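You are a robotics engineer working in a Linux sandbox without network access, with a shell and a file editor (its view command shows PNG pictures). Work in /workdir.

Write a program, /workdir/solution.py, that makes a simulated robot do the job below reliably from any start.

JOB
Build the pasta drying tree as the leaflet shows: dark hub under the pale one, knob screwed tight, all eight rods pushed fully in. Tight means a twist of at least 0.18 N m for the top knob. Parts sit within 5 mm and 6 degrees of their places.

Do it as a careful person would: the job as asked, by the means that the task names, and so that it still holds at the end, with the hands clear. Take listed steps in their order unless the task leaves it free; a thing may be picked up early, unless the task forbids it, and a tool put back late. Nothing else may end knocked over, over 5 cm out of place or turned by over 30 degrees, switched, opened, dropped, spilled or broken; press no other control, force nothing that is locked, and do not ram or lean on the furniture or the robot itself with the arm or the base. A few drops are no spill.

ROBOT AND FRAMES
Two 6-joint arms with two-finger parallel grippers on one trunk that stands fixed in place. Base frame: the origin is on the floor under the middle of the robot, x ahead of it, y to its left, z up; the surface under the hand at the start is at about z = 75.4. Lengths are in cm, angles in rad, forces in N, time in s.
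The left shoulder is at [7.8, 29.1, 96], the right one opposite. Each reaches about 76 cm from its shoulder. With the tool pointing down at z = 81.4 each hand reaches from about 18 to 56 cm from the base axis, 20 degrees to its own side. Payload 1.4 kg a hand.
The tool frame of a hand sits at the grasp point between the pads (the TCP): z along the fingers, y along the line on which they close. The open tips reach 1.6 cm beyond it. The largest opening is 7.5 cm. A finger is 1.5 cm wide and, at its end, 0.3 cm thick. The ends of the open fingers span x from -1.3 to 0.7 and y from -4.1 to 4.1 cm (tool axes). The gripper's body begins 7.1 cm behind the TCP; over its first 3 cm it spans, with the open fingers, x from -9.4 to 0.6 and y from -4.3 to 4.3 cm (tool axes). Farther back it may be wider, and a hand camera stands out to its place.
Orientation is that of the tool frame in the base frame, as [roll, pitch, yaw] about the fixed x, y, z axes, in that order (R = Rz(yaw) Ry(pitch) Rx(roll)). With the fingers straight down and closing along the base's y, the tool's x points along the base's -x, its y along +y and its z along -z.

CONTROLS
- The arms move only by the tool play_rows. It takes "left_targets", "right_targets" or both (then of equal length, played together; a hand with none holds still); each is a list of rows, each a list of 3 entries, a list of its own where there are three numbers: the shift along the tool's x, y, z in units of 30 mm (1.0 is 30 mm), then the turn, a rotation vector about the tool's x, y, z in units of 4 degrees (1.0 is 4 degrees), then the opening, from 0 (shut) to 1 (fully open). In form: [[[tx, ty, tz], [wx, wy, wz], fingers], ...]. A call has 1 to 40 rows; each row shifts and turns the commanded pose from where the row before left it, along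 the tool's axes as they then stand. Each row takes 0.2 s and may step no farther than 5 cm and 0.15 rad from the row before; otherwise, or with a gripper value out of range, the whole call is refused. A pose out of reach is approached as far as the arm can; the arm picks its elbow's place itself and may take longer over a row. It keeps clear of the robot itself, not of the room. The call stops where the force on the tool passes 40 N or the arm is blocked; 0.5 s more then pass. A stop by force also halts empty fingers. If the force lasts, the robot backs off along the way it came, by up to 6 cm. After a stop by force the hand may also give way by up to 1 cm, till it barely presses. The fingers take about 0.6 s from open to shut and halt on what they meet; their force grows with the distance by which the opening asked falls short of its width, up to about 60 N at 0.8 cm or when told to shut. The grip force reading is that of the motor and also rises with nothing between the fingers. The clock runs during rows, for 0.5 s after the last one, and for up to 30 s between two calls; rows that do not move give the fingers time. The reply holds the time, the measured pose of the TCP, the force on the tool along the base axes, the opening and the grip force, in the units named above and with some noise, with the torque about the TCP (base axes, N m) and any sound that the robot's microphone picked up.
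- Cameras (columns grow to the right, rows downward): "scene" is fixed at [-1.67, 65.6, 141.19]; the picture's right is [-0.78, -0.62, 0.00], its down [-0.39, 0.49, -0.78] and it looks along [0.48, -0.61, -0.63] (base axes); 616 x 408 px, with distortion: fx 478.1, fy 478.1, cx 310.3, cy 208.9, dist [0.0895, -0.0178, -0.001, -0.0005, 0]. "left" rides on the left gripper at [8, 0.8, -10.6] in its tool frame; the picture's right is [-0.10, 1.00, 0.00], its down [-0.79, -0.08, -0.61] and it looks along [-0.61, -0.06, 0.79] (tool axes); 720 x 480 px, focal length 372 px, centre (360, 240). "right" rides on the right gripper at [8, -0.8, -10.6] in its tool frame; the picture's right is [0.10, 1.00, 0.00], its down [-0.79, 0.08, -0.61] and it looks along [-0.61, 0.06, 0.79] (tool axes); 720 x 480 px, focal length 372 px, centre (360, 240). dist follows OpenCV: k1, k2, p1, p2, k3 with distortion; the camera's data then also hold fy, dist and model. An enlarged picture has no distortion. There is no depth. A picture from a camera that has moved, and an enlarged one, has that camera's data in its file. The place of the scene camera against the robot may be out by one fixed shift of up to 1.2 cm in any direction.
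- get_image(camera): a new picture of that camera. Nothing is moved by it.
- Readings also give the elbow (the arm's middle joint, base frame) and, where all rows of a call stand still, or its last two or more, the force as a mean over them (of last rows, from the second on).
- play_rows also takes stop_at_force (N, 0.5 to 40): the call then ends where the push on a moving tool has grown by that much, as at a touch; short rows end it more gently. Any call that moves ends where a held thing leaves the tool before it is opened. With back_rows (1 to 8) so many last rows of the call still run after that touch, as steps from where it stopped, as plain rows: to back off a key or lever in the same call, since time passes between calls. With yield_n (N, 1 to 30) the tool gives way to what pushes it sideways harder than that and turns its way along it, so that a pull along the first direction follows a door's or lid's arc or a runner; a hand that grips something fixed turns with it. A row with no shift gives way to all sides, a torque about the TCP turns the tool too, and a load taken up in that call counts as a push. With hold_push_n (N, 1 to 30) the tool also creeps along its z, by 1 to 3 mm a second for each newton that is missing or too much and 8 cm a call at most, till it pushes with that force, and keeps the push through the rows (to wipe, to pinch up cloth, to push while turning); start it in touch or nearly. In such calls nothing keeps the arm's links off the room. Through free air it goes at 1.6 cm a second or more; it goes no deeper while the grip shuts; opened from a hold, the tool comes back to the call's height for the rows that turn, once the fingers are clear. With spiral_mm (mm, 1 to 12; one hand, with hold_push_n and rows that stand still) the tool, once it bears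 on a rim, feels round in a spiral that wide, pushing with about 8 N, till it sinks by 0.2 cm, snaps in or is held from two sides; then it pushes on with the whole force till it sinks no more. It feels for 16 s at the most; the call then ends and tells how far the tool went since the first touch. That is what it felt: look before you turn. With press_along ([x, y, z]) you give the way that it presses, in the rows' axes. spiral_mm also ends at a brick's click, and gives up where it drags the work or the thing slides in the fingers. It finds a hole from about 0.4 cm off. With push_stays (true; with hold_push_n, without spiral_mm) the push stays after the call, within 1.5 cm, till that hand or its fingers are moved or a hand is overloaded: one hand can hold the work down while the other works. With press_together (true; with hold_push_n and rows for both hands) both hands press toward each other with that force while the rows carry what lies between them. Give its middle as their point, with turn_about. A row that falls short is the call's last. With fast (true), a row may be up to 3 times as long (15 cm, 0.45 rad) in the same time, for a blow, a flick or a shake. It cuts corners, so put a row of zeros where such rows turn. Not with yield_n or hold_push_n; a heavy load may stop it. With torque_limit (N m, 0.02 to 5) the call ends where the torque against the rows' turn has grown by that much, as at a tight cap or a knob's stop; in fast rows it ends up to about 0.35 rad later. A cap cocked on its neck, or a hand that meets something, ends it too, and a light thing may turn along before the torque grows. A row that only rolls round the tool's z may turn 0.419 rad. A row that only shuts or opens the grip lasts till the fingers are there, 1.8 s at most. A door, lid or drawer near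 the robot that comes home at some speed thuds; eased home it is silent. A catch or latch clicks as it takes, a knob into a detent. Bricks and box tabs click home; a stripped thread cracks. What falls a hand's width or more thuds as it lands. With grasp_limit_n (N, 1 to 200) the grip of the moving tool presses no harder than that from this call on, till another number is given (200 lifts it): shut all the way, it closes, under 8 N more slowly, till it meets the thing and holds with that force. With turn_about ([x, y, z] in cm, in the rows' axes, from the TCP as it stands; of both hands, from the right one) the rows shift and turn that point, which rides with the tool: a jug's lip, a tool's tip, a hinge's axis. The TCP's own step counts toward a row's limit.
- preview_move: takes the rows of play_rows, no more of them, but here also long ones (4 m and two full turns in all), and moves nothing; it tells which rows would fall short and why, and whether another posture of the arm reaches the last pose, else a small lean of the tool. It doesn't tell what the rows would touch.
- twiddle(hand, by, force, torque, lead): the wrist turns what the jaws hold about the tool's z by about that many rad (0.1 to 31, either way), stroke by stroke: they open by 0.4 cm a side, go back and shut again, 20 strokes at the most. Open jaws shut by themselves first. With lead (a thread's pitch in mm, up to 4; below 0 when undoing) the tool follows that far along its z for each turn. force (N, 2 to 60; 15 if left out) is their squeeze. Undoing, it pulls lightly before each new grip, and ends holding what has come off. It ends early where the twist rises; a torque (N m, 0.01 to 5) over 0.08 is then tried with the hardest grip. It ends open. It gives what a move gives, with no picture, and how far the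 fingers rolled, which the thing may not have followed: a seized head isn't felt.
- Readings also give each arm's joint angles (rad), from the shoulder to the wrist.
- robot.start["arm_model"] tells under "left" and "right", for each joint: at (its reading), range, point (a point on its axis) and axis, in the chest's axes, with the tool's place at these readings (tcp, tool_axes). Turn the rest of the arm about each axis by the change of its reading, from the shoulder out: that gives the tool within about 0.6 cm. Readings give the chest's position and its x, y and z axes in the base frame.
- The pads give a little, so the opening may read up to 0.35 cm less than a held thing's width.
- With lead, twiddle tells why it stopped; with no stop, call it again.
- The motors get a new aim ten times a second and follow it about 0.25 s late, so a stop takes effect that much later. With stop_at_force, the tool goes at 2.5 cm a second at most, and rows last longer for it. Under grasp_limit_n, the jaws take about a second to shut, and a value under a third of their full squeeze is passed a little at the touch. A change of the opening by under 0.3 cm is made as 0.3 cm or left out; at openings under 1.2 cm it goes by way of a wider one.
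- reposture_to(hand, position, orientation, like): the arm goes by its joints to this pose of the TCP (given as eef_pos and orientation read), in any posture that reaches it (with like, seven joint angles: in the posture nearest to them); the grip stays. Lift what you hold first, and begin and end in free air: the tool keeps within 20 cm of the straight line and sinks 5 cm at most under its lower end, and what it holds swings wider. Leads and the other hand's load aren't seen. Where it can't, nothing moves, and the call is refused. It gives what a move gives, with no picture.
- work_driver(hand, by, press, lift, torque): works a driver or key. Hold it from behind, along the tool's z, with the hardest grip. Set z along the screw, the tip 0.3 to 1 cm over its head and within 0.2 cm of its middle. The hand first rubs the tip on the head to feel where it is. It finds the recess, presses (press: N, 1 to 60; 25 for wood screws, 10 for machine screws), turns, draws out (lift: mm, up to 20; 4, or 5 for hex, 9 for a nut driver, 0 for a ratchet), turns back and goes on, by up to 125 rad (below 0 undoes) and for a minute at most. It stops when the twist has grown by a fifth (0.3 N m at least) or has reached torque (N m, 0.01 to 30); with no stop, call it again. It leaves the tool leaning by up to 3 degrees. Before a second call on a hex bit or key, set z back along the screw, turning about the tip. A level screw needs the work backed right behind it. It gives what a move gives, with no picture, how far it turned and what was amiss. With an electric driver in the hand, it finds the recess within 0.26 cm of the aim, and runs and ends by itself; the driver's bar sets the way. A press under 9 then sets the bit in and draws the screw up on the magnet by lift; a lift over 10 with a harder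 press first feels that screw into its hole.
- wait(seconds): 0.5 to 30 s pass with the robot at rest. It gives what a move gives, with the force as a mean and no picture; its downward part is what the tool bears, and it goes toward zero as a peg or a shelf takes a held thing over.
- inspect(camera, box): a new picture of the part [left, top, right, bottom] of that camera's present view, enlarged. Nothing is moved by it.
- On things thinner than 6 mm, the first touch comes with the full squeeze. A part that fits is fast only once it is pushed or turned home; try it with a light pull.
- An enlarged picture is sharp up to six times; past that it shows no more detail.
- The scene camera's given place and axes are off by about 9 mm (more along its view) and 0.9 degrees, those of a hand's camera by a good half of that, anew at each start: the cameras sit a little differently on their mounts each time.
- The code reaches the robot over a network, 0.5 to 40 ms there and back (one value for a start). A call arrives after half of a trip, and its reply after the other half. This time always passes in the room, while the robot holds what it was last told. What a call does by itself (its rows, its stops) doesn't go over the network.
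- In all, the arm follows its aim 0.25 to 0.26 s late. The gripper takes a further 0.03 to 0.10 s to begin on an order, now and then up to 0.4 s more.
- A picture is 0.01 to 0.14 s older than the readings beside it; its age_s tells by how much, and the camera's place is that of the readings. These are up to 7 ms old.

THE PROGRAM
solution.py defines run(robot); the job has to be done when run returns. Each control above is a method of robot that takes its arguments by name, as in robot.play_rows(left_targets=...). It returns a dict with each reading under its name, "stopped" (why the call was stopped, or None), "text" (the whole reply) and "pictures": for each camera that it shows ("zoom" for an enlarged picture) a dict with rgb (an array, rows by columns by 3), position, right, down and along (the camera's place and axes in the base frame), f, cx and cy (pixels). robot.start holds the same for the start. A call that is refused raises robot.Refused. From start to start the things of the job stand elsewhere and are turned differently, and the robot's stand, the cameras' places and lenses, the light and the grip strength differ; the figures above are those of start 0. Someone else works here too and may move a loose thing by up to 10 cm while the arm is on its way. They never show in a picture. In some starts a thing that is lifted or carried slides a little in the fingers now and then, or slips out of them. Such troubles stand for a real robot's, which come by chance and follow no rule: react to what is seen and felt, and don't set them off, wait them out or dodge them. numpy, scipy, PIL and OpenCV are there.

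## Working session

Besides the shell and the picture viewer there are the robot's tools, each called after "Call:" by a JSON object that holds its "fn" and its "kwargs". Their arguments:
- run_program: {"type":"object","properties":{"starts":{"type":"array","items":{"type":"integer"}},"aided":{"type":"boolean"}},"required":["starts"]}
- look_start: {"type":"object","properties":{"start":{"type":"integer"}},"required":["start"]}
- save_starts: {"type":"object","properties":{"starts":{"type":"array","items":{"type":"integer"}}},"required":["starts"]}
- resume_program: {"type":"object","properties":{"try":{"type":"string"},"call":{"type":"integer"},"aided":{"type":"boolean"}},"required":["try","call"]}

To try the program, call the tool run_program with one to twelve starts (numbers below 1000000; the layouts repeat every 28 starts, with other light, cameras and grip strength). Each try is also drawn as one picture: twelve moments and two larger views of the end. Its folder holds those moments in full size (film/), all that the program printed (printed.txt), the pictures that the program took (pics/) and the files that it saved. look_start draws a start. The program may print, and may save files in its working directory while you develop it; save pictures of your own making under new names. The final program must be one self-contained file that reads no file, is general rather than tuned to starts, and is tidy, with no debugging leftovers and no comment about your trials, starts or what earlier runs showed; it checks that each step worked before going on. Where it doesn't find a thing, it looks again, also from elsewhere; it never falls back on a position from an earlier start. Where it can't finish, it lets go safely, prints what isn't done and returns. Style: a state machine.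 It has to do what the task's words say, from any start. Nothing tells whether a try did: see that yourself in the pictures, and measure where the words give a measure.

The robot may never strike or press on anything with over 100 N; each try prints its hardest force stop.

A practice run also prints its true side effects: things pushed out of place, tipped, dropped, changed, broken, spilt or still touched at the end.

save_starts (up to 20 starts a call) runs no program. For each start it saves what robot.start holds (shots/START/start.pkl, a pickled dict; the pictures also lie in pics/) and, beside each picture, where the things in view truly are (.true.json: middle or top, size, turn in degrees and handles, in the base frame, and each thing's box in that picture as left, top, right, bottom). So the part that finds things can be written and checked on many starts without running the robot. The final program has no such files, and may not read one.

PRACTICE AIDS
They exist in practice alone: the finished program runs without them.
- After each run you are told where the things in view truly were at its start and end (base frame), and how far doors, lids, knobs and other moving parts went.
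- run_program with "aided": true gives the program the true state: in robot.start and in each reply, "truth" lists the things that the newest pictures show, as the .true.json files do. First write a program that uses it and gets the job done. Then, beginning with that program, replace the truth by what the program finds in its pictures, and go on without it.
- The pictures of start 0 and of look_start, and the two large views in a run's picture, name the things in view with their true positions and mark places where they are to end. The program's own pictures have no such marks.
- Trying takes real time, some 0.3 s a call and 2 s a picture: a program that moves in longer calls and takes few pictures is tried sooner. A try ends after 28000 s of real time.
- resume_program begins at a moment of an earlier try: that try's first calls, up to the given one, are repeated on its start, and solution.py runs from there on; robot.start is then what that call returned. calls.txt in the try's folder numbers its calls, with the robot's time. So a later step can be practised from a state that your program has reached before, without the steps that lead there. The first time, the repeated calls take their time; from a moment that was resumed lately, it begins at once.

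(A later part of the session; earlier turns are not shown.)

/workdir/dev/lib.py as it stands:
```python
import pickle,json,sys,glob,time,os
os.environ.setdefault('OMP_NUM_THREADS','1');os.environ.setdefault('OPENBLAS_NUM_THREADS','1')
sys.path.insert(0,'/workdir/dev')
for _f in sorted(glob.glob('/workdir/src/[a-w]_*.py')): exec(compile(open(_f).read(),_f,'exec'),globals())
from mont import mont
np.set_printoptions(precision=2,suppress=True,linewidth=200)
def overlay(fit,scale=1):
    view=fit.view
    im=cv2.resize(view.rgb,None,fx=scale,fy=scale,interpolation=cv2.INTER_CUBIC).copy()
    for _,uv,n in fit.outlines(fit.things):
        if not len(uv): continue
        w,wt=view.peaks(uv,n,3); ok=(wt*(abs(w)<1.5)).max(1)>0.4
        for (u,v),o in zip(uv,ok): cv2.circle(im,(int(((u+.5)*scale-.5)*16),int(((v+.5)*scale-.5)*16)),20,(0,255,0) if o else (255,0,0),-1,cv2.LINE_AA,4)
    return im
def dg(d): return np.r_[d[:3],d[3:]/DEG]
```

View /tmp/a.jpg

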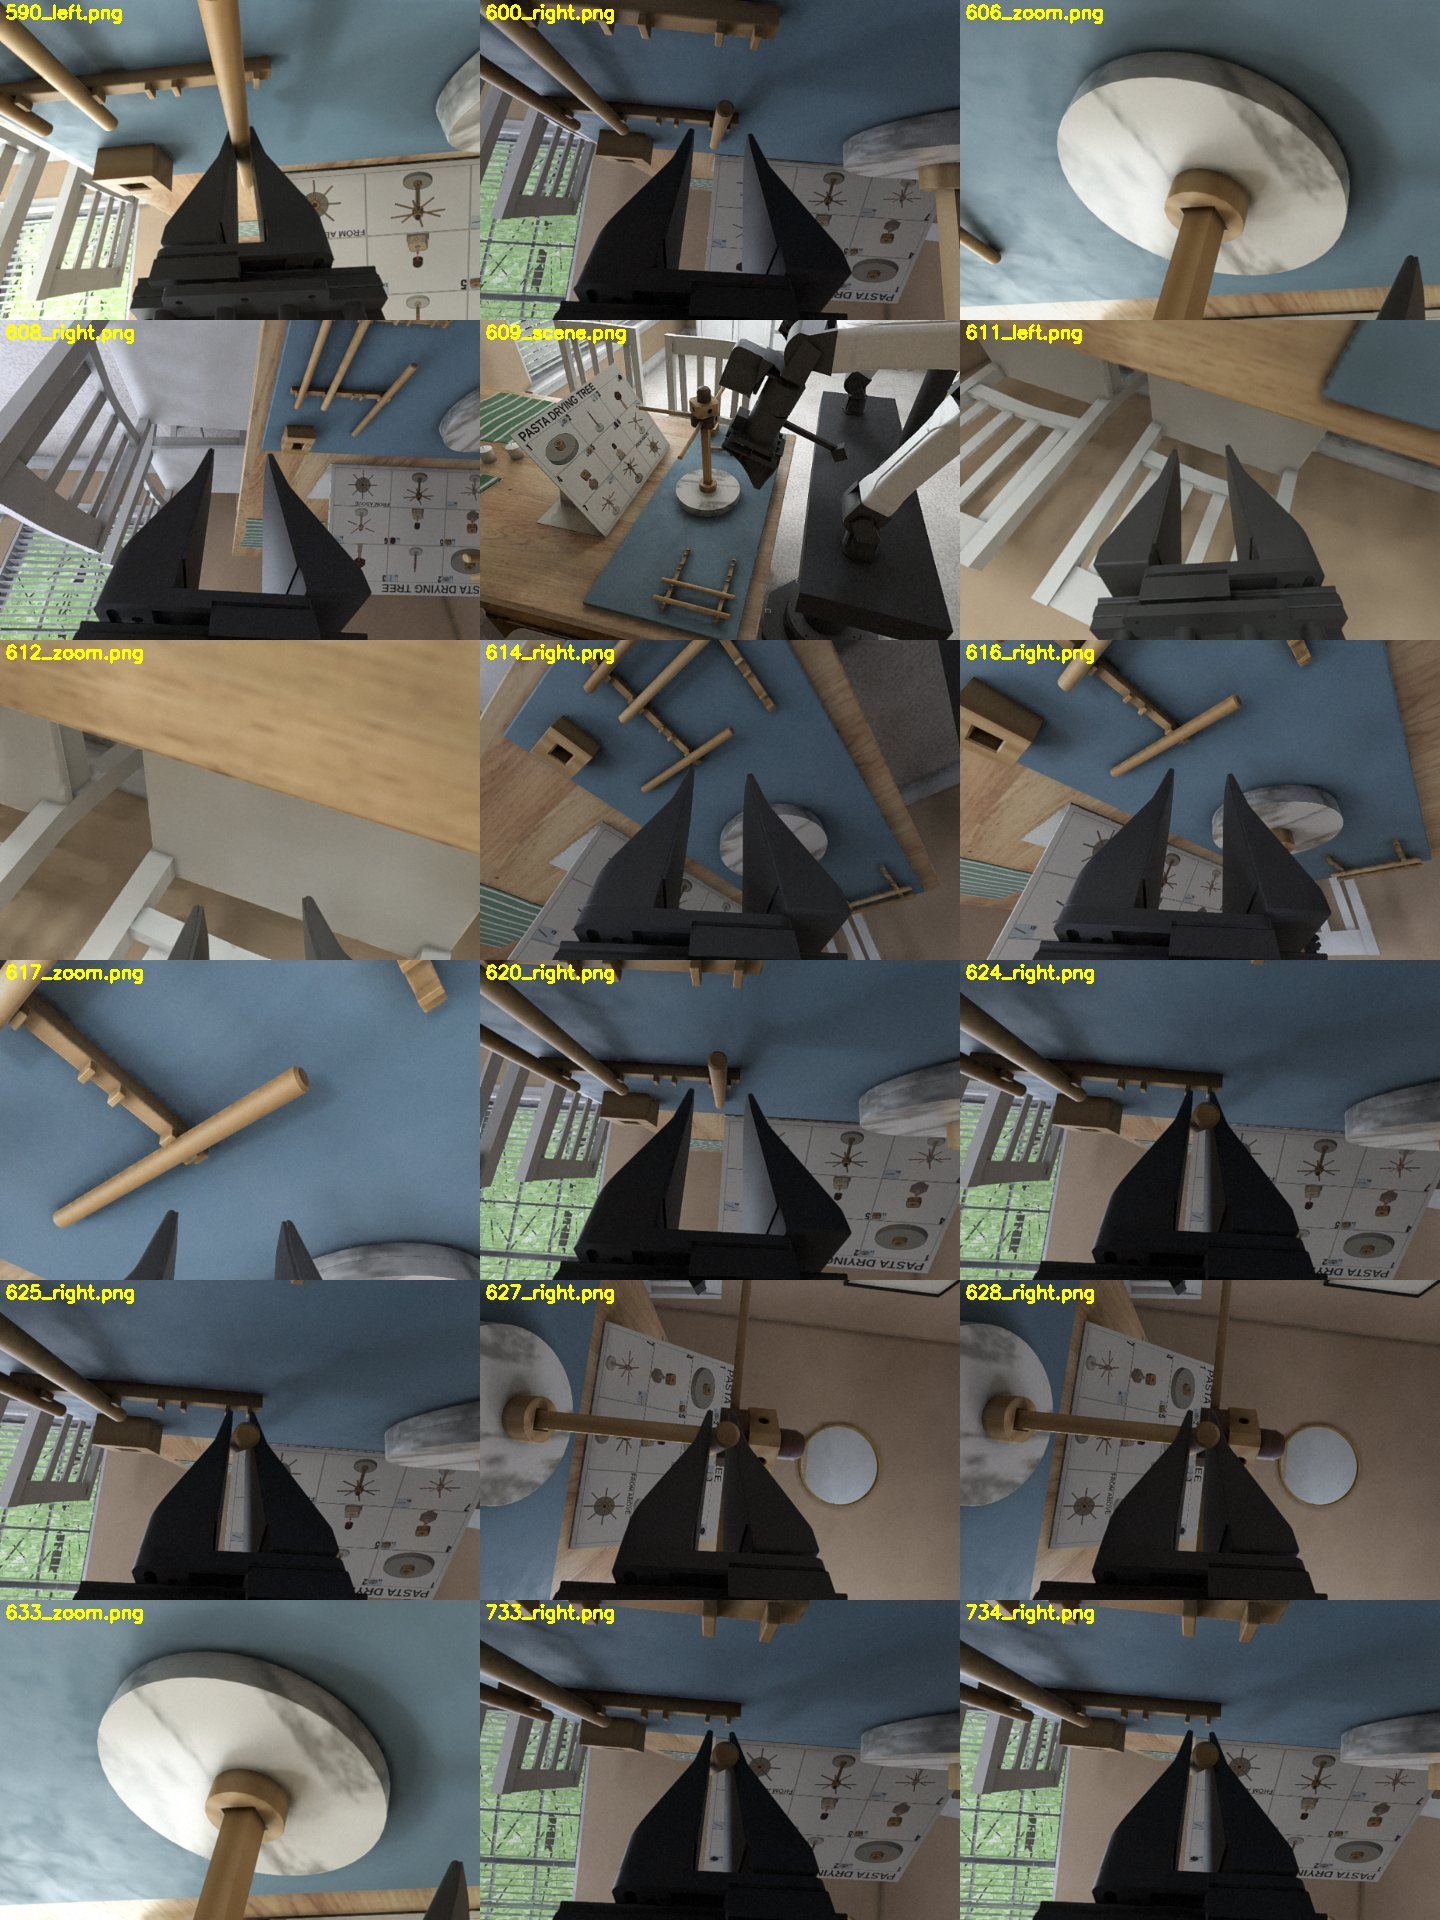

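```bash
cd /workdir; cat src/d_vision.py
```

```text
# ---------------------------------------------------------------- fitting the shapes' edges to pictures

SHAPE_DOUBT = spread(0.025, 0.15)
SLIP_STEP = 0.05
SLIPS = np.arange(-90, 91) * SLIP_STEP


def given_pose(picture):
    u, _, v = np.linalg.svd(np.c_[picture["right"], picture["down"], picture["along"]])
    return pose(u @ v, picture["position"])


class View:
    """A picture from a camera that is fixed at `mount` in a frame; the arms may stand in its way."""

    def __init__(self, picture, frame, mount, arms=()):
        self.frame, self.mount, self.arms = frame, mount, arms
        self.balls = np.vstack([np.zeros((0, 4))] + [arm.balls(arm.q) for arm in arms if arm is not frame])
        self.rgb, self.f = picture["rgb"], picture["f"]
        self.centre = np.array([picture["cx"], picture["cy"]]) - 0.5
        self.size = np.array(self.rgb.shape[1::-1])
        if "dist" in picture:
            K = np.array([[self.f, 0, self.centre[0]], [0, self.f, self.centre[1]], [0, 0, 1]])
            self.rgb = cv2.undistort(self.rgb, K, np.array(picture["dist"]))

    def tone(self):
        """Brightness, warmth and greenness, on a log scale."""
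        mix = np.array([[1, 1, 1], [2.5, 0, -2.5], [-1.5, 3, -1.5]], np.float32) / 3
        return cv2.GaussianBlur(np.log(self.rgb.astype(np.float32) + 25.0) @ mix.T, (0, 0), 0.8)

    @property
    def T(self):
        return self.frame.T @ self.mount

    def pixels(self, P):
        """Where points in the camera's axes fall in the picture."""
        return self.centre + self.f * P[..., :2] / np.maximum(P[..., 2:], 0.5)

    def shows(self, P):
        uv = self.pixels(P)
        return (P[..., 2] > 1) & (uv > 5).all(-1) & (uv < self.size - 6).all(-1)

    def may_show(self, thing):
        P = apply(inv(self.T) @ thing.T, np.vstack([thing.shape.corners, thing.shape.points[:1]]))
        uv = self.pixels(P)
        return P[:, 2].max() > 1 and (uv.max(0) > -100).all() and (uv.min(0) < self.size + 100).all()

    def tones(self, points):
        uv = self.pixels(apply(inv(self.T), points)).round().astype(int).clip(0, self.size - 1)
        return self.tone[uv[:, 1], uv[:, 0]]

    def sees(self, points, things, halo=0.0):
        seen = self.shows(apply(inv(self.T), points))
        seen[seen] = ~self.blocked(points[seen], things, halo)
        return seen

    def blocked(self, points, things, halo=0.0):
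        """Which of these points (base frame) the robot or the things hide; other arms count with a halo."""
        eye = self.T[:3, 3]
        hidden = PEDESTAL.hides(eye, points, 0.0)
        for thing in (*self.arms, *things):
            into = inv(thing.T)
            margin = 0.12 + halo * (thing is not self.frame) if thing in self.arms else -0.02
            hidden |= thing.shape.hides(apply(into, eye), apply(into, points), margin)
        rays, centres = points - eye, self.balls[:, :3] - eye
        lengths, along = np.square(rays).sum(1)[:, None], rays @ centres.T
        t = np.clip(along / lengths, 0, 1)
        squares = np.square(centres).sum(1) - 2 * t * along + t * t * lengths
        return hidden | (squares < (self.balls[:, 3] + halo) ** 2).any(1)

    def outline(self, shapes, things, gap=7.0):
        """For each (shape, pose): its edge points in sight (own frame), their pixels and their normals."""
        into, found = inv(self.T), []
        for shape, T in shapes:
            M = into @ T
            eye = inv(M)[:3, 3]
            points, tangents = shape.edges(eye, gap / self.f)
            keep = self.shows(apply(M, points)) & ~shape.hides(eye, points, -0.02)
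            found.append((M, points[keep], tangents[keep], apply(T, points[keep])))
        hidden = self.blocked(np.vstack([np.zeros((0, 3))] + [f[3] for f in found]), things)
        out = []
        for (M, points, tangents, _), gone in zip(found, np.split(hidden, np.cumsum([len(f[1]) for f in found], dtype=int))):
            P, t = apply(M, points[~gone]), tangents[~gone] @ M[:3, :3].T
            along = t[:, :2] * P[:, 2:] - P[:, :2] * t[:, 2:]
            out.append((points[~gone], self.pixels(P), along[:, ::-1] * (1, -1) / (norm(along)[:, None] + 1e-9)))
        return out

    def slopes(self, uv, normals, reach):
        """How steeply the picture changes across each sample, at each offset within reach."""
        across, total = np.arange(-reach - 2, reach + 3)[None, :, None] * normals[:, None], 0
        for s in (-3.0, -1.5, 0.0, 1.5, 3.0):
            cells = ((uv + s * normals[:, ::-1] * (1, -1))[:, None] + across).astype(np.float32)
            total = total + cv2.remap(self.tone, cells, None, cv2.INTER_CUBIC, borderMode=cv2.BORDER_REPLICATE)
        return norm(total[:, 2:] - total[:, :-2]) / 10

    def grain(self):
        uv = grid(0.05, 1, 0.05, 1, 0.07) * self.size
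        return np.median(self.slopes(uv, np.tile([1.0, 0.0], (len(uv), 1)), 3))

    def peaks(self, uv, normals, reach):
        """Offsets of the picture's edges across each sample, and a weight for each (zero where there is none)."""
        g = self.slopes(uv, normals, reach)
        a, b, c = g[:, :-2], g[:, 1:-1], g[:, 2:]
        top = (b >= a) & (b > c)
        where = np.arange(-reach, reach + 1) + top * 0.5 * (a - c) / np.minimum(a - 2 * b + c, -1e-9)
        floor = 0.002 + 2.3 * self.grain + 0.17 * g.max(1, keepdims=True)
        return where, top * b ** 4 / (b ** 4 + floor ** 4)

    def shrunk(self, f):
        """The same view at no more than that focal length."""
        k = min(1.0, f / self.f)
        rgb = cv2.resize(self.rgb, None, fx=k, fy=k, interpolation=cv2.INTER_AREA)
        cx, cy = k * (self.centre + 0.5)
        return View(dict(rgb=rgb, f=k * self.f, cx=cx, cy=cy), self.frame, self.mount, self.arms)

    def response(self):
        """For twelve directions, how clearly an edge runs across that direction, at half size."""
        small = cv2.resize(self.tone, None, fx=0.5, fy=0.5, interpolation=cv2.INTER_AREA)
        gx, gy = [cv2.Sobel(small, cv2.CV_32F, *d, scale=0.125) for d in ((1, 0), (0, 1))]
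        xx, xy, yy = (gx * gx).sum(2), (gx * gy).sum(2), (gy * gy).sum(2)
        maps = []
        for a in np.arange(12) * 15 * DEG:
            across = math.cos(a) ** 2 * xx + math.sin(2 * a) * xy + math.sin(a) ** 2 * yy
            e = np.maximum(3 * across - 2 * (xx + yy), 0) / (xx + yy + 0.02 ** 2)
            maps.append(cv2.GaussianBlur(e, (0, 0), 1.0) - 0.7 * cv2.GaussianBlur(e, (0, 0), 5.0))
        return np.pad(maps, ((0, 0), (1, 1), (1, 1)))

    def match(self, uv, normals, shifts):
        """How well an outline lies on the picture's edges when it is moved by each of the shifts."""
        bins = np.round(np.arctan2(normals[:, 1], normals[:, 0]) / (15 * DEG)).astype(int) % 12
        cells = np.round(uv / 2 + 0.75).astype(int) + np.round(shifts[:, None] / 2).astype(int)
        rows, columns = self.response.shape[1:]
        return self.response[bins, cells[..., 1].clip(0, rows - 1), cells[..., 0].clip(0, columns - 1)].sum(1)

    def relative(self, thing):
        """The thing's pose in the camera's axes, and its nudge there for a change of the belief."""
        M = inv(self.T) @ thing.T
        return M, thing.slope() - carry(self.mount @ M) @ self.frame.slope()

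    def drift(self, thing, point):
        """How a point of a thing slides and rolls in the picture with the belief, and where it is there."""
        M, A = self.relative(thing)
        A, P, R = carry(shift(*point)) @ A, apply(M, point), M[:3, :3]
        slide = self.f / P[2] * np.c_[np.eye(2), -P[:2] / P[2]] @ R @ A[:3]
        return np.vstack([slide, unit(P) @ R @ A[3:]]), self.pixels(P)

    def breaks(self, points, things):
        """How clearly the picture breaks off across all of some lines, step by step, and where they are in sight."""
        seen = minimum_filter1d(self.sees(points.reshape(-1, 3), things, 0.35).reshape(points.shape[:2]), 7)
        tone = cv2.remap(self.tone, self.pixels(apply(inv(self.T), points)).astype(np.float32), None, cv2.INTER_LINEAR)
        change = gaussian_filter1d(tone, 1.3, axis=1, order=1)
        change = norm(change - median_filter(change, (1, 15, 1))) + 0.001
        change, seen = np.exp((seen * np.log(change)).sum(0) / np.maximum(seen.sum(0), 1)), seen.sum(0) >= 3
        floor = 0.006 + 3 * np.percentile(change[seen], 35) if seen.any() else 1.0
        return seen * (change == maximum_filter1d(change, 7)) * change ** 2 / (change ** 2 + floor ** 2), seen

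    def backing(self, shape, T, things):
        """How many of the edge samples of a shape at T the picture shows, less those that it does not."""
        (_, uv, normals), = self.outline([(shape, T)], things)
        return (2 * self.peaks(uv, normals, 3)[1].max(1) - 1).sum() if len(uv) else 0.0

    def shaft_end(self, thing, things):
        """A point on the clearest end of a shaft's silhouette, how much farther along the axis it shows, and the doubt of that."""
        (bare, girth), others = thing.shape.shaft, [t for t in things if t is not thing]
        eye, score, ends = apply(inv(thing.T), self.T[:3, 3]), -0.3 * np.minimum(np.abs(SLIPS), 1), []
        for z, outward in bare:
            facing = max(0.0, outward * (eye[2] - z) / norm(eye[:2]))
            rim = girth[girth @ unit(eye[:2]) * (-1 if facing else 1) > 0.55 * norm(girth)]
            clarity, seen = self.breaks(apply(thing.T, np.stack([level(rim, z + outward * s) for s in SLIPS], 1)), others)
            face = np.zeros(5 + round(2 * facing * girth.max() / SLIP_STEP))
            score += (clarity - 0.35 * seen - np.r_[face, np.cumsum(clarity ** 4)][:len(SLIPS)])[::outward]
            ends.append((clarity[::outward], np.r_[rim.mean(0), z]))
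        best, odds = score.argmax(), np.exp(10 * (score - score.max()))
        clarity, point = max(ends, key=lambda end: end[0][best])
        doubt = math.sqrt(np.average((SLIPS - SLIPS[best]) ** 2, weights=odds * (odds > 0.05)))
        before, after = [self.backing(thing.shape, thing.T @ shift(z=slip), others) for slip in (0, SLIPS[best])]
        return (point, SLIPS[best], doubt) if clarity[best] > 0.4 and doubt < 0.6 and after > before - 8 else None


class Fit:
    """A tentative change of the belief that lays the things' edges on those of a picture."""

    def __init__(self, belief, view, things, others=()):
        self.belief, self.view = belief, view
        self.things, self.others = [[t for t in some if view.may_show(t)] for some in (things, others)]
        self.prior = belief.x.copy()
        self.found, self.sought, self.cost, self.gain = {}, {}, 0.0, None

    def share(self, thing):
        return self.found.get(thing, 0.0) / max(self.sought.get(thing, 0), 1)

    @property
    def overall(self):
        return sum(self.found.values()) / max(sum(self.sought.values()), 1)

    @property
    def clean(self):
        return self.overall > 0.8 and all(self.share(t) > 0.7 for t, count in self.sought.items() if count > 25)

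    def outlines(self, things):
        return self.view.outline([(t.shape, t.T) for t in things], self.things + self.others)

    def evidence(self, thing, samples, blur):
        """Normal equations for the thing's nudge against the camera, no surer than the shapes are."""
        (points, uv, normals, where, weight), view = samples, self.view
        M, A = view.relative(thing)
        P = apply(M, points)
        scale = view.f / P[:, 2:]
        miss = where - ((view.pixels(P) - uv) * normals).sum(1)[:, None]
        width = np.hypot(blur, 0.02 * scale)
        w = weight * np.exp(-0.5 * (miss / width) ** 2)
        w /= (w.sum(1, keepdims=True) + 0.25) * (1.5 * width) ** 2
        self.found[thing] = (weight * (np.abs(miss) < np.hypot(1.2, 0.04 * scale))).max(1).sum()
        self.sought[thing] = len(points)
        pull = scale * np.c_[normals, -(normals * P[:, :2]).sum(1) / P[:, 2]] @ M[:3, :3]
        middle = points.mean(0)
        J = np.c_[pull, cross(points - middle, pull)]
        H, g = (J * w.sum(1, keepdims=True)).T @ J, J.T @ (w * miss).sum(1)
        depth = thing.shape.depth_doubts[thing.parent is view.frame] * np.r_[P.mean(0) @ M[:3, :3], 0, 0, 0]
        soften = np.linalg.inv(np.eye(6) + H @ (np.diag(SHAPE_DOUBT ** 2) + np.outer(depth, depth)))
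        return carry(shift(*middle)) @ A, soften @ H, soften @ g

    def refine(self, blurs):
        """Returns the support: edges found, less those missed and the surprise of the change."""
        belief = self.belief
        for blur in blurs:
            self.found, self.sought, self.gain = {}, {}, None
            sets = [(thing, (points, uv, normals, *self.view.peaks(uv, normals, int(2.5 * blur + 3))))
                    for thing, (points, uv, normals) in zip(self.things, self.outlines(self.things)) if len(points) > 3]
            for _ in range(3 if sets else 0):
                A, H, g = zip(*[self.evidence(thing, samples, blur) for thing, samples in sets])
                A, H, g = np.vstack(A), block_diag(*H), np.concatenate(g)
                spill = belief.cov @ A.T
                weigh = np.linalg.inv(np.eye(len(g)) + H @ A @ spill)
                pull = weigh @ (g + H @ A @ (belief.x - self.prior))
                belief.x = self.prior + spill @ pull
                self.cost, self.gain = pull @ A @ spill @ pull, (spill, weigh @ H)
        return sum(self.found.values()) - 0.25 * sum(self.sought.values()) - 0.5 * self.cost

    def guesses(self, movers, count):
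        """Beliefs under which the movers, slid and rolled across the picture, lie well on its edges."""
        belief, view, out = self.belief, self.view, []
        outlines = self.outlines(movers)
        lead, (points, _, _) = max(zip(movers, outlines), key=lambda pair: len(pair[1][0]))
        uv, normals = [np.vstack([o[k] for o in outlines]) for k in (1, 2)]
        if len(points) < 6:
            return out
        uv, normals = uv[::1 + len(uv) // 250], normals[::1 + len(uv) // 250]
        J, pivot = view.drift(lead, points.mean(0))
        S = J @ belief.cov @ J.T + np.diag([4.0, 4.0, 1e-5])
        reach = np.minimum(3 * np.sqrt(np.diag(S)), (130, 130, 0.3))
        axes = [np.arange(-(r // 2), r // 2 + 1) * 2 for r in reach[:2]]
        shifts = np.stack(np.meshgrid(*axes), -1).reshape(-1, 2)
        step = 5.0 / norm(uv - pivot).mean()
        for roll in np.arange(-(reach[2] // step), reach[2] // step + 1) * step:
            R = rz(roll)[:2, :2]
            tries = level(shifts, roll)
            score = view.match(pivot + (uv - pivot) @ R.T, normals @ R.T, shifts)
            score = (score - 0.15 * (tries @ np.linalg.inv(S) * tries).sum(1)).reshape(len(axes[1]), -1)
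            tops = np.flatnonzero(score >= cv2.dilate(score, np.ones((5, 5))))
            out += [(score.flat[i], tries[i]) for i in tops[np.argsort(-score.flat[tops])[:count]]]
        out.sort(key=lambda guess: -guess[0])
        apart = [d for score, d in out[:count] if score > 0.5 * out[0][0] and (norm(d[:2]) > 5 or d[2])]
        return [belief.x + belief.cov @ J.T @ np.linalg.solve(S, d) for d in apart]

    def shakes(self, movers, count):
        """Beliefs drawn at random under which the movers keep their place in the picture."""
        belief, points = self.belief, [apply(t.T, o[0]) for t, o in zip(movers, self.outlines(movers))]
        lead = max(zip(movers, points), key=lambda pair: len(pair[1]))[0]
        if sum(map(len, points)) < 6:
            return []
        J, _ = self.view.drift(lead, apply(inv(lead.T), np.vstack(points).mean(0)))
        values, vectors = np.linalg.eigh(belief.cov)
        draws = belief.rng.normal(size=(count, len(values))) * np.sqrt(values.clip(0)) @ vectors.T
        undo = np.linalg.solve(J @ belief.cov @ J.T + np.diag([25.0, 25.0, 1e-4]), J @ belief.cov)
        return list(belief.x + draws - draws @ J.T @ undo)

    def search(self, *groups, count=3, rounds=0):
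        """Refines from the best first guesses for each group of things in turn, and anew while much is missed."""
        def best_of(starts, blurs):
            results = []
            for self.belief.x in starts:
                results.append((self.refine(blurs), self.belief.x))
            self.belief.x = max(results, key=lambda result: result[0])[1]

        best = (-np.inf, None)
        for k in range(1 + rounds):
            for movers in groups:
                best_of([self.belief.x] + self.guesses(movers, count) + self.shakes(movers, 5 * (k > 0)), (6, 3.5, 2))
            best = max(best, (self.refine((2, 1.2, 1)), self.belief.x), key=lambda result: result[0])
            self.belief.x = best[1]
            if self.clean:
                break
        return self.refine((1,))

    def undo(self):
        self.belief.x = self.prior.copy()

    def anew(self):
        self.undo()
        return Fit(self.belief, self.view, self.things)

    def commit(self):
        if self.gain is not None:
            spill, weigh = self.gain
            cov = self.belief.cov - spill @ weigh @ spill.T
            self.belief.cov = (cov + cov.T) / 2


def true_mount(side, picture):
    """Where the camera really sits on the hand, from the outline of the open fingers."""
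    belief = Belief()
    camera, fingers = Frame(belief, "camera"), Frame(belief, "fingers", open_fingers_shape())
    camera.put(None, camera_mount(side), 0.5, 0.3)
    fingers.put(None, np.eye(4), 0, 0)
    fit, results = Fit(belief, View(picture, camera, np.eye(4)), [fingers]), []
    for depth in (-0.7, 0.0, 0.7):
        belief.x = fit.prior + depth * (np.arange(12) == 2)
        results.append((fit.search([fingers]), camera.T))
    return max(results, key=lambda result: result[0])[1]
```

```bash
cd /workdir && cat src/i_fit.py; grep -n "def rod_grips" -A22 src/*.py | head -60; grep -n "^ROD = " -B2 -A4 src/*.py; grep -n "RACK_PLACES" src/*.py
```

```text
# ---------------------------------------------------------------- fitting one part to another

TOLERATED_DOUBTS = (0.1, 0.13, 0.2)


def patch(T, half, heights):
    """Points round the z axis of T."""
    return apply(T, np.vstack([level(square(half), z) for z in heights]))


class Fitter(Handler):
    """Lines a held part up with its seat, pushes it home and checks how it sits."""

    def tool_for(self, part, height):
        """The tool's pose that has the held part so far out of its seat."""
        return part.home @ shift(z=height) @ inv(part.local)

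    def mouth(self, part):
        return part.home @ shift(*part.kind.tip) @ shift(z=part.depth)

    def dip(self, part):
        """How steeply a camera best looks down on the part's seat, in degrees."""
        return {POST: 35, ROD: 60}.get(part.kind, 0)

    def sway(self, degrees=0.5):
        """Allows for the play of the post in its socket and for a nudge of the base."""
        self.base.loosen((0.1, 0.1, 0), (0, 0, 0.5))
        if self.post.fitted:
            self.post.loosen(0.01, (degrees, degrees, 0.7))

    def spring_back(self):
        """Believes the post upright again, as it is when nothing touches the tree."""
        if self.post.fitted:
            self.post.put(self.base, self.post.seat, (0.03, 0.03, 0.1), (0.3, 0.3, 1.5))
        self.sway()

    def approach(self, arm, part, tolerated):
        """Moves the part's tip to just before the mouth of its seat. Returns whether the cameras agree on that."""
        for _ in range(4):
            goal = self.tool_for(part, part.depth + 0.6)
            arm.settle(goal, apply(part.local, part.kind.tip))
            own, around = self.look(arm, part, part.host, around=[]), patch(self.mouth(part), 2.5, (-4, 5))
            seen = self.look(self.other(arm), part, part.host, around=around)
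            if norm(part.doubt()) > TOLERATED_DOUBTS[0] or part not in seen:
                seen += self.look(None, part, part.host, around=around)
            if part not in seen + own * (tolerated == TOLERATED_DOUBTS[-1]) or part.host not in seen + own:
                break
            if norm(offset(goal, self.tool_for(part, part.depth + 0.6))[:3]) < 0.25:
                return norm(part.doubt()) < tolerated
        return False

    def align(self, arm, part):
        """Lines the part up before its seat; the other hand's camera watches, from another side if doubt remains."""
        helper, seated, tried = self.other(arm), self.tool_for(part, 0.0), []
        busy = arm.postures([seated, self.tool_for(part, part.depth / 2), seated @ shift(z=-STANDOFF)])
        across, found = self.mouth(part)[:3, 3] - (arm.T @ arm.mount)[:3, 3], False
        for tolerated in TOLERATED_DOUBTS:
            with contextlib.suppress(Trouble):
                points = patch(self.mouth(part), 1.5, (-1, 2))
                helper.go(self.vantage(helper, points, 18, self.dip(part), but=tried, busy=busy, across=unit(across)))
                tried.append(helper.T[:3, 3])
            part.loosen((0.08, 0.02, 0.08), (0.2, 0.2 if part.shape.shaft else 3.0, 0.2), np.zeros(3))
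            for eye in (helper, None):
                found |= part.host in self.look(eye, part.host, part, around=patch(self.mouth(part), 3, (-7, 7)))
                ready = found and (part.doubt_of_height() < 0.35 or tolerated == TOLERATED_DOUBTS[-1])
                if ready:
                    break
            if ready and self.approach(arm, part, tolerated):
                return
            across = part.doubt() if ready else part.T[:3, 2]
        raise Trouble(f"the {part.name} could not be lined up")

    def feed(self, arm, part, newtons, step, bottom, until=-0.2):
        """Feeds the part along its seat's axis with up to that much force; caught above the bottom, it feels round."""
        force, probes, aside, home = 0.0, 0, np.zeros(3), part.home
        for _ in range(40):
            height, probe = part.height, 0.3 * (force > 1.5) * (part.height > bottom) * rz(2.4 * probes)[:, 0]
            aside = 0.6 * (aside - (1, 1, 0) * (apply(inv(home), part.tip) - part.kind.tip)).clip(-0.7, 0.7)
            q, = arm.postures([moved(self.tool_for(part, max(height - step, -0.3)), home[:3, :3] @ (aside + probe))])
            arm.play(arm.shaken(arm.command(q) + arm.strain(q, -force * home[:3, 2], part.tip), WIGGLE))
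            stuck, probes = height - part.height < step / 3, probes + probe.any()
            if part.height < until or stuck and force >= newtons and (not probe.any() or probes > 6):
                break
            force = min(newtons, force + 1.5) if stuck else max(0.0, force - 1.5)
        arm.play([arm.command(arm.q)])

    def back_out(self, arm, part):
        """Draws a held part that is at its seat out of it."""
        x, y, z = offset(part.home, part.T)[:3]
        if math.hypot(x, y) < 2.0 and -1.0 < z < part.depth + HOVER - 0.5:
            arm.slide(moved(arm.T, (part.depth + HOVER - z) * part.home[:3, 2]), 0.6)

    def seen_in_seat(self, part):
        """Looks whether the part is in its seat, and how far out of it it stands."""
        height, tried, seen = np.clip(part.height, 0, part.depth) if part.known else 0.5, [], False
        ends = part.shape.corners[:, 2]
        self.spring_back()
        for play in (1.0, 2.0, 2.0):
            if not seen:
                part.put(part.host, part.seat @ shift(z=height), (0.03, 0.03, 0.5), 0.5 * part.kind.turns)
                part.loosen(0, play * (part.kind is ROD), apply(part.seat, part.kind.tip))
            eye, points = None, patch(part.T, 1.8, (ends.min() - 1.0, ends.max() + 0.5))
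            with contextlib.suppress(Trouble):
                eye = self.watch(points, max(19.0, 1.25 * np.ptp(ends)), self.dip(part), but=tried, across=part.T[:3, 2])
                tried.append(eye.T[:3, 3])
            seen |= part in self.look(eye, part.host, part, around=np.vstack([points, patch(self.mouth(part), 4, (-6, 1))]))
            if seen and part.doubt_of_height() < 0.2:
                break
        if not seen:
            part.lose()
        return seen


src/b_shapes.py-239-            + [(1.0, pinch(tilt, -0.6, 1.1)) for tilt in range(126, 148, 3)]
src/b_shapes.py-240-            + [(2.5, pose(rx(side * DEG)) @ pinch(0, 0, 0.6)) for side in (-90, 90)])
src/b_shapes.py:241:ROD = Kind(rod_shape(), POST.colour, lying(180, 5), 15, True, 1.0, 0.09,
src/b_shapes.py-242-           [(abs(z) / 10, pinch(tilt, z, 0.4)) for tilt in range(42, 139, 6) for z in (-3.5, -2.5, -1.2, 0, 1.2, 2.5, 3.5, 6.5)
src/b_shapes.py-243-            if z > (tilt - 135) / 3]
src/b_shapes.py-244-           + [(1.0 + abs(z) / 10, pinch(tilt, z, 1.3)) for tilt in range(54, 127, 12) for z in (-2.5, 0, 2.5, 5)])
src/b_shapes.py-245-
src/b_shapes.py:13:RACK_PLACES = [pose(ry(90 * DEG), (x, s * (21.5 + 2.1 * k), 1.5)) for x in (-6.0, -4.4) for s in (1, -1) for k in range(7)]
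src/h_grip.py:115:        for local in self.rng.permutation(RACK_PLACES) if part.kind is ROD else ():
```

```bash
cd /workdir && cat dev/xj.py dev/harness.py dev/off.py; cat build.sh; cat runs/033_start183/pics/573_zoom.json; ls dev
```

```text
def truth_line(g,part=None):
    T=g.robot.__dict__.get('all')
    if not T: return ''
    keep=[t for t in T if 'board' not in t['name'] and 'leaflet' not in t['name'] and ('rod' not in t['name'] and (part is None or any(p.name in t['name'] for p in (part,part.host or part,g.base))) or 'rod' in t['name'] and t['centre'][2]>80 and (part is None or part.known and norm(np.array(t['centre'])-part.T[:3,3])<6))]
    return ' T:'+' '.join(f"{t['name'].split()[-1 if 'hub' not in t['name'] else 0][:4]}{t['centre']}y{t['yaw']:.0f}t{t['tilt']}".replace(' ','') for t in keep)
def wrap(cls,name,after):
    f=getattr(cls,name)
    def g(self,*a,**k):
        r=f(self,*a,**k);print('>',name,after(self,r,*a));return r
    setattr(cls,name,g)
wrap(Job,'approach',lambda g,r,arm,p,h:f"{r} doubt {norm(p.doubt()):.3f} err{dg(offset(p.home,p.T))}{truth_line(g,p)}")
wrap(Job,'feed',lambda g,r,arm,p,*a:f"err{dg(offset(p.home,p.T))}{truth_line(g,p)}")
wrap(Job,'squeeze',lambda g,r,arm,p,s:f"left {r:.2f}{truth_line(g,p)}")
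wrap(Job,'seen_in_seat',lambda g,r,p:f"{p.name} {r} "+(f"h {p.height:.2f}+-{p.doubt_of_height():.2f}" if r else '')+truth_line(g,p))
wrap(Job,'stroke',lambda g,r,arm,grips:f"{r} n{len(grips)} turns {g.turns:.2f}{truth_line(g,g.knob)}")
wrap(Job,'take',lambda g,r,arm,p,grip:f"{p.name} {arm.side} z{arm.T[:3,2]}")
wrap(Job,'spot',lambda g,r,v,p,*a:f"{p.name} {r} "+(f"{apply(p.T,p.kind.middle)} z{p.T[:3,2]}" if r else ''))
def logged(state):
    f=getattr(Job,state.name.lower())
    def g(self):
        if state.name not in('CHOOSE','VERIFY'):
            if not os.path.exists('start.pkl'): pickle.dump(start_of(self),open('start.pkl','wb'))
            open(f'snap_{CALLS[0]}.pkl','wb').write(globals()['state'](self));open(f'snap_{CALLS[0]}.txt','w').write(state.name)
            print(f"== {state.name} {self.part and self.part.name} call {CALLS[0]} t{self.reply['clock']:.0f} wall {time.time()-T0:.0f}"+(truth_line(self) if state.name in('RECOVER','FINISH','SURVEY') else ''))
        try: return f(self)
        except Trouble as e: print('!! TROUBLE',state.name,e);raise
        except Exception: print('!! ERROR');traceback.print_exc(file=sys.stdout);raise
    setattr(Job,state.name.lower(),g)
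for s_ in State:
    if s_ is not State.DONE: logged(s_)
def experiment(robot):
    if robot.start['clock']<1: return Job(robot).run()
    run,call,*stop=open('/workdir/dev/resume.txt').read().split();g=restore(Job,robot,run,call)
    if stop:
        c=Job.choose
        Job.choose=lambda s:State.DONE if sum(p.fitted for p in s.parts)>=int(stop[0]) else c(s)
    g.steps=0;g.run(State[open(f'/workdir/runs/{run}/snap_{call}.txt').read()])
# ---- development harness (never part of the final program)
import zlib, pickle, time, os, sys, glob, traceback
np.set_printoptions(precision=2,suppress=True,linewidth=220)
def dg(d): return np.r_[d[:3],d[3:]/DEG]
LOG=[];CALLS=[0];T0=time.time()
def overlay(view,things):
    im=view.rgb.copy()
    for _,uv,n in view.outline([(t.shape,t.T) for t in things],things):
        if not len(uv): continue
        w,wt=view.peaks(uv,n,3); ok=(wt*(abs(w)<1.5)).max(1)>0.4
        for (u,v),o in zip(uv,ok): cv2.circle(im,(int(u*16),int(v*16)),20,(0,255,0) if o else (255,0,0),-1,cv2.LINE_AA,4)
    return im
class Tap:
    def __init__(s,robot): s.robot=robot;s.start=robot.start;s.Refused=robot.Refused;s.truth={t['name']:t for t in robot.start.get('truth') or []}
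    def __getattr__(s,name):
        f=getattr(s.robot,name)
        def g(**k):
            CALLS[0]+=1
            r=f(**k);s.last=r
            if r.get('truth'): s.all=r['truth'];s.truth.update({t['name']:t for t in r['truth']})
            return r
        return g
def extra(r): return ' | '.join(l for l in r['text'].split('\n') if l and not l.startswith(('left_','right_','chest','clock','left joints','right joints')))
_call=Rig.call
def call(self,control,**k):
    st=_call(self,control,**k);r=self.reply
    for a in self.arms:
        if a.side+'_targets' in k or k.get('hand')==a.side or control=='wait':
            n=len(k.get(a.side+'_targets',[]))
            print(f"  #{CALLS[0]} t{r['clock']:.1f} {a.side[0].upper()} {control[:4]} n{n} p{a.T[:3,3]} F{a.reading('ft_force')} M{a.reading('torque')} g{a.gap} {float(a.reading('gripper_force')):.0f}",{x:y for x,y in k.items() if not x.endswith('targets') and control!='reposture_to'} or '',r['stopped'] or '',extra(r))
    LOG.append(dict(call=CALLS[0],control=control,args=k,reply={x:y for x,y in r.items() if x!='pictures'},q=[a.q for a in self.arms],aimed=[a.aimed for a in self.arms],T=[a.T for a in self.arms]))
    return st
Rig.call=call
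_examine=Scout.examine
def examine(self,view,*targets):
    before={t:inv(view.T)@t.T for t in targets};Tb=inv(self.board.T)@view.frame.T;x0=self.belief.x.copy()
    out=_examine(self,view,*targets)
    f=Fit(self.belief,view,self.things);x=self.belief.x.copy();f.refine((1,));self.belief.x=x
    name=getattr(view.frame,'side','scene')
    print(f"  #{CALLS[0]} look {name} f{view.f:.0f} hand{dg(offset(Tb,inv(self.board.T)@view.frame.T))}",' '.join(f"{t.name}:{f.found[t]:.0f}/{f.sought[t]}" for t in f.sought),'|',' '.join(f"{t.name}{'' if t in out else '(NO)'}{dg(offset(before[t],inv(view.T)@t.T))}" for t in targets))
    cv2.imwrite(f'v{CALLS[0]:04d}_{name}.jpg',overlay(view,self.things)[...,::-1],[1,80])
    LOG.append(dict(call=CALLS[0],control='look',side=name,q=[a.q for a in self.arms],T=inv(self.board.T)@view.frame.T,things={t.name:inv(self.board.T)@t.T for t in self.things},sought={t.name:n for t,n in f.sought.items()}))
    return out
Scout.examine=examine
def frames_of(g): return [g.tripod,g.board,g.base,g.post,*g.hubs,g.knob,*g.rods]+g.arms
def state(g):
    frames=frames_of(g);ids={id(f):i for i,f in enumerate(frames)}
    def enc(v):
        if id(v) in ids: return ('@',ids[id(v)])
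        if isinstance(v,(list,tuple,set)): return type(v)(enc(x) for x in v)
        if isinstance(v,dict): return {enc(k):enc(x) for k,x in v.items()}
        return v
    skip=('small','belief','shape','rig','robot','rests','reply','surroundings','arms','hubs','rods','parts','kind')
    return pickle.dumps(dict(x=g.belief.x,cov=g.belief.cov,calls=CALLS[0],clock=g.reply['clock'],reply={k:v for k,v in g.reply.items() if k not in('pictures','truth')},
        state=[{k:enc(v) for k,v in vars(f).items() if k not in skip and not callable(v)} for f in frames+[g]]))
def unstate(g,blob):
    d=pickle.loads(blob);frames=frames_of(g);g.belief.x,g.belief.cov=d['x'],d['cov'];CALLS[0]=d['calls'];g.reply=d['reply']
    def dec(v):
        if isinstance(v,tuple) and len(v)==2 and isinstance(v[0],str) and v[0]=='@': return frames[v[1]]
        if isinstance(v,(list,tuple,set)): return type(v)(dec(x) for x in v)
        if isinstance(v,dict): return {dec(k):dec(x) for k,x in v.items()}
        return v
    for f,st in zip(frames+[g],d['state']): vars(f).update({k:dec(v) for k,v in st.items()})
    return d
def start_of(g): return {k:v for k,v in g.robot.start.items() if k!='truth'}
_view=Rig.view
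def view(self,arm,picture=None,around=()):
    v=_view(self,arm,picture,around)
    if picture is None and isinstance(self.robot,Tap):
        if not os.path.exists('start.pkl'): pickle.dump(start_of(self),open('start.pkl','wb'))
        pic=dict(next(iter(self.robot.last['pictures'].values())));pic['rgb']=zlib.crc32(np.ascontiguousarray(pic['rgb']).tobytes())
        with open('views.pkl','ab') as f: pickle.dump((CALLS[0],arm and arm.side,pic,zlib.compress(state(self),1),self.robot.last.get('truth')),f)
    return v
Rig.view=view
def snapshot(g,tag):
    """Remembers the state as of the latest call (which must be one that returns readings)."""
    g.call('wait',seconds=0.5)
    if not os.path.exists('start.pkl'): pickle.dump(start_of(g),open('start.pkl','wb'))
    open(f'snap_{tag}.pkl','wb').write(state(g));print(f'SNAP {tag} call {CALLS[0]} clock {g.reply["clock"]}')
def restore(cls,robot,run,tag):
    now=robot.start;robot.start=pickle.load(open(f'/workdir/runs/{run}/start.pkl','rb'));g=cls(robot);d=unstate(g,open(f'/workdir/runs/{run}/snap_{tag}.pkl','rb').read())
    print('restored; clock',d['clock'],now['clock']);g.call('wait',seconds=0.5);return g
def run(robot):
    try: experiment(Tap(robot))
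    except Exception: traceback.print_exc(file=sys.stdout)
    finally:
        pickle.dump(LOG,open('log.pkl','wb'));print('.'*2400);print('wall %.0f cpu %.0f calls %d'%(time.time()-T0,time.process_time(),CALLS[0]))
"""Offline access to the state and picture at each view of a run: g,view=load(run,call)."""
from lib import *
exec(open('/workdir/dev/harness.py').read().split('def run(robot)')[0].replace('Scout.examine=examine','').replace('Rig.call=call',''))
class Still:
    class Refused(Exception): pass
@functools.lru_cache(None)
def opened(run):
    d=glob.glob(f'/workdir/runs/{run}*')[0];views={}
    with open(d+'/views.pkl','rb') as f:
        while True:
            try: v=pickle.load(f);views[v[0]]=v
            except EOFError: break
    r=Still();r.start=pickle.load(open(d+'/start.pkl','rb'));cls=[c for c in globals().values() if isinstance(c,type) and issubclass(c,Rig)]
    g=max(cls,key=lambda c:len(c.__mro__))(r)
    files=[f for f in sorted(glob.glob(d+'/pics/*.png'),key=lambda f:int(os.path.basename(f).split('_')[0])) if not os.path.basename(f).startswith('000_')]
    return g,views,files
def load(run,call):
    g,views,files=opened(run);_,side,pic,blob,truth=views[call];unstate(g,zlib.decompress(blob));i=sorted(views).index(call)
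    for f in files[i:]+files[:i]:
        rgb=np.ascontiguousarray(cv2.imread(f)[...,::-1])
        if zlib.crc32(rgb.tobytes())==pic['rgb']: break
    else: raise KeyError('no picture')
    g.truth=truth
    return g,g.view(getattr(g,side) if side else None,dict(pic,rgb=rgb))
def show(ims,cols=2,w=720,labels=None): mont(ims,'/tmp/a.jpg',cols=cols,w=w,labels=labels or [str(i) for i in range(len(ims))])
def snap(run,tag):
    g,_,_=opened(run);unstate(g,open(glob.glob(f'/workdir/runs/{run}*')[0]+f'/snap_{tag}.pkl','rb').read());return g
#!/bin/bash
# build.sh [experiment files...]: with none, the final program
cd /workdir
if [ $# -eq 0 ]; then cat src/*.py > solution.py; else cat src/*.py dev/harness.py $(for x in "$@"; do echo dev/$x.py; done) > solution.py; fi
python3 -m py_compile solution.py && wc -l solution.py
{"position": [25.94, 2.31, 115.27], "right": [-0.2467, 0.8642, 0.4385], "down": [0.5267, -0.2603, 0.8093], "along": [0.8135, 0.4306, -0.3909], "f": 640.3, "cx": 307.6, "cy": 412.9, "age_s": 0.042}all.sh
devlib.py
dry.py
e1.py
e2.py
e3.py
ed.py
explib.py
f0.py
grip.py
harness.py
ideal.py
kin.py
lib.py
m.py
mont.py
off.py
p.sh
q.sh
rods.py
sim.py
stiff.py
t1.py
t10.py
t11.py
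t12.py
t13.py
t14.py
t15.py
t16.py
t2.py
t20.py
t21.py
t22.py
t23.py
t24.py
t25.py
t25.sh
t26.py
t27.py
t28.py
t29.py
t3.py
t30.py
t31.py
t32.py
t33.py
t34.py
t35.py
t36.py
t37.py
t38.py
t39.py
t4.py
t40.py
t41.py
t42.py
t43.py
t44.py
t45.py
t46.py
t5.py
t50.py
t51.py
t52.py
t53.py
t6.py
t7.py
t8.py
t9.py
vis.py
w0.py
w1.py
w2.py
x1.py
x2.py
x3.py
x4.py
x5.py
x6.py
x7.py
x8.py
xd.py
xj.py
xk.py
xlib.py
xp.py
xr.py
```

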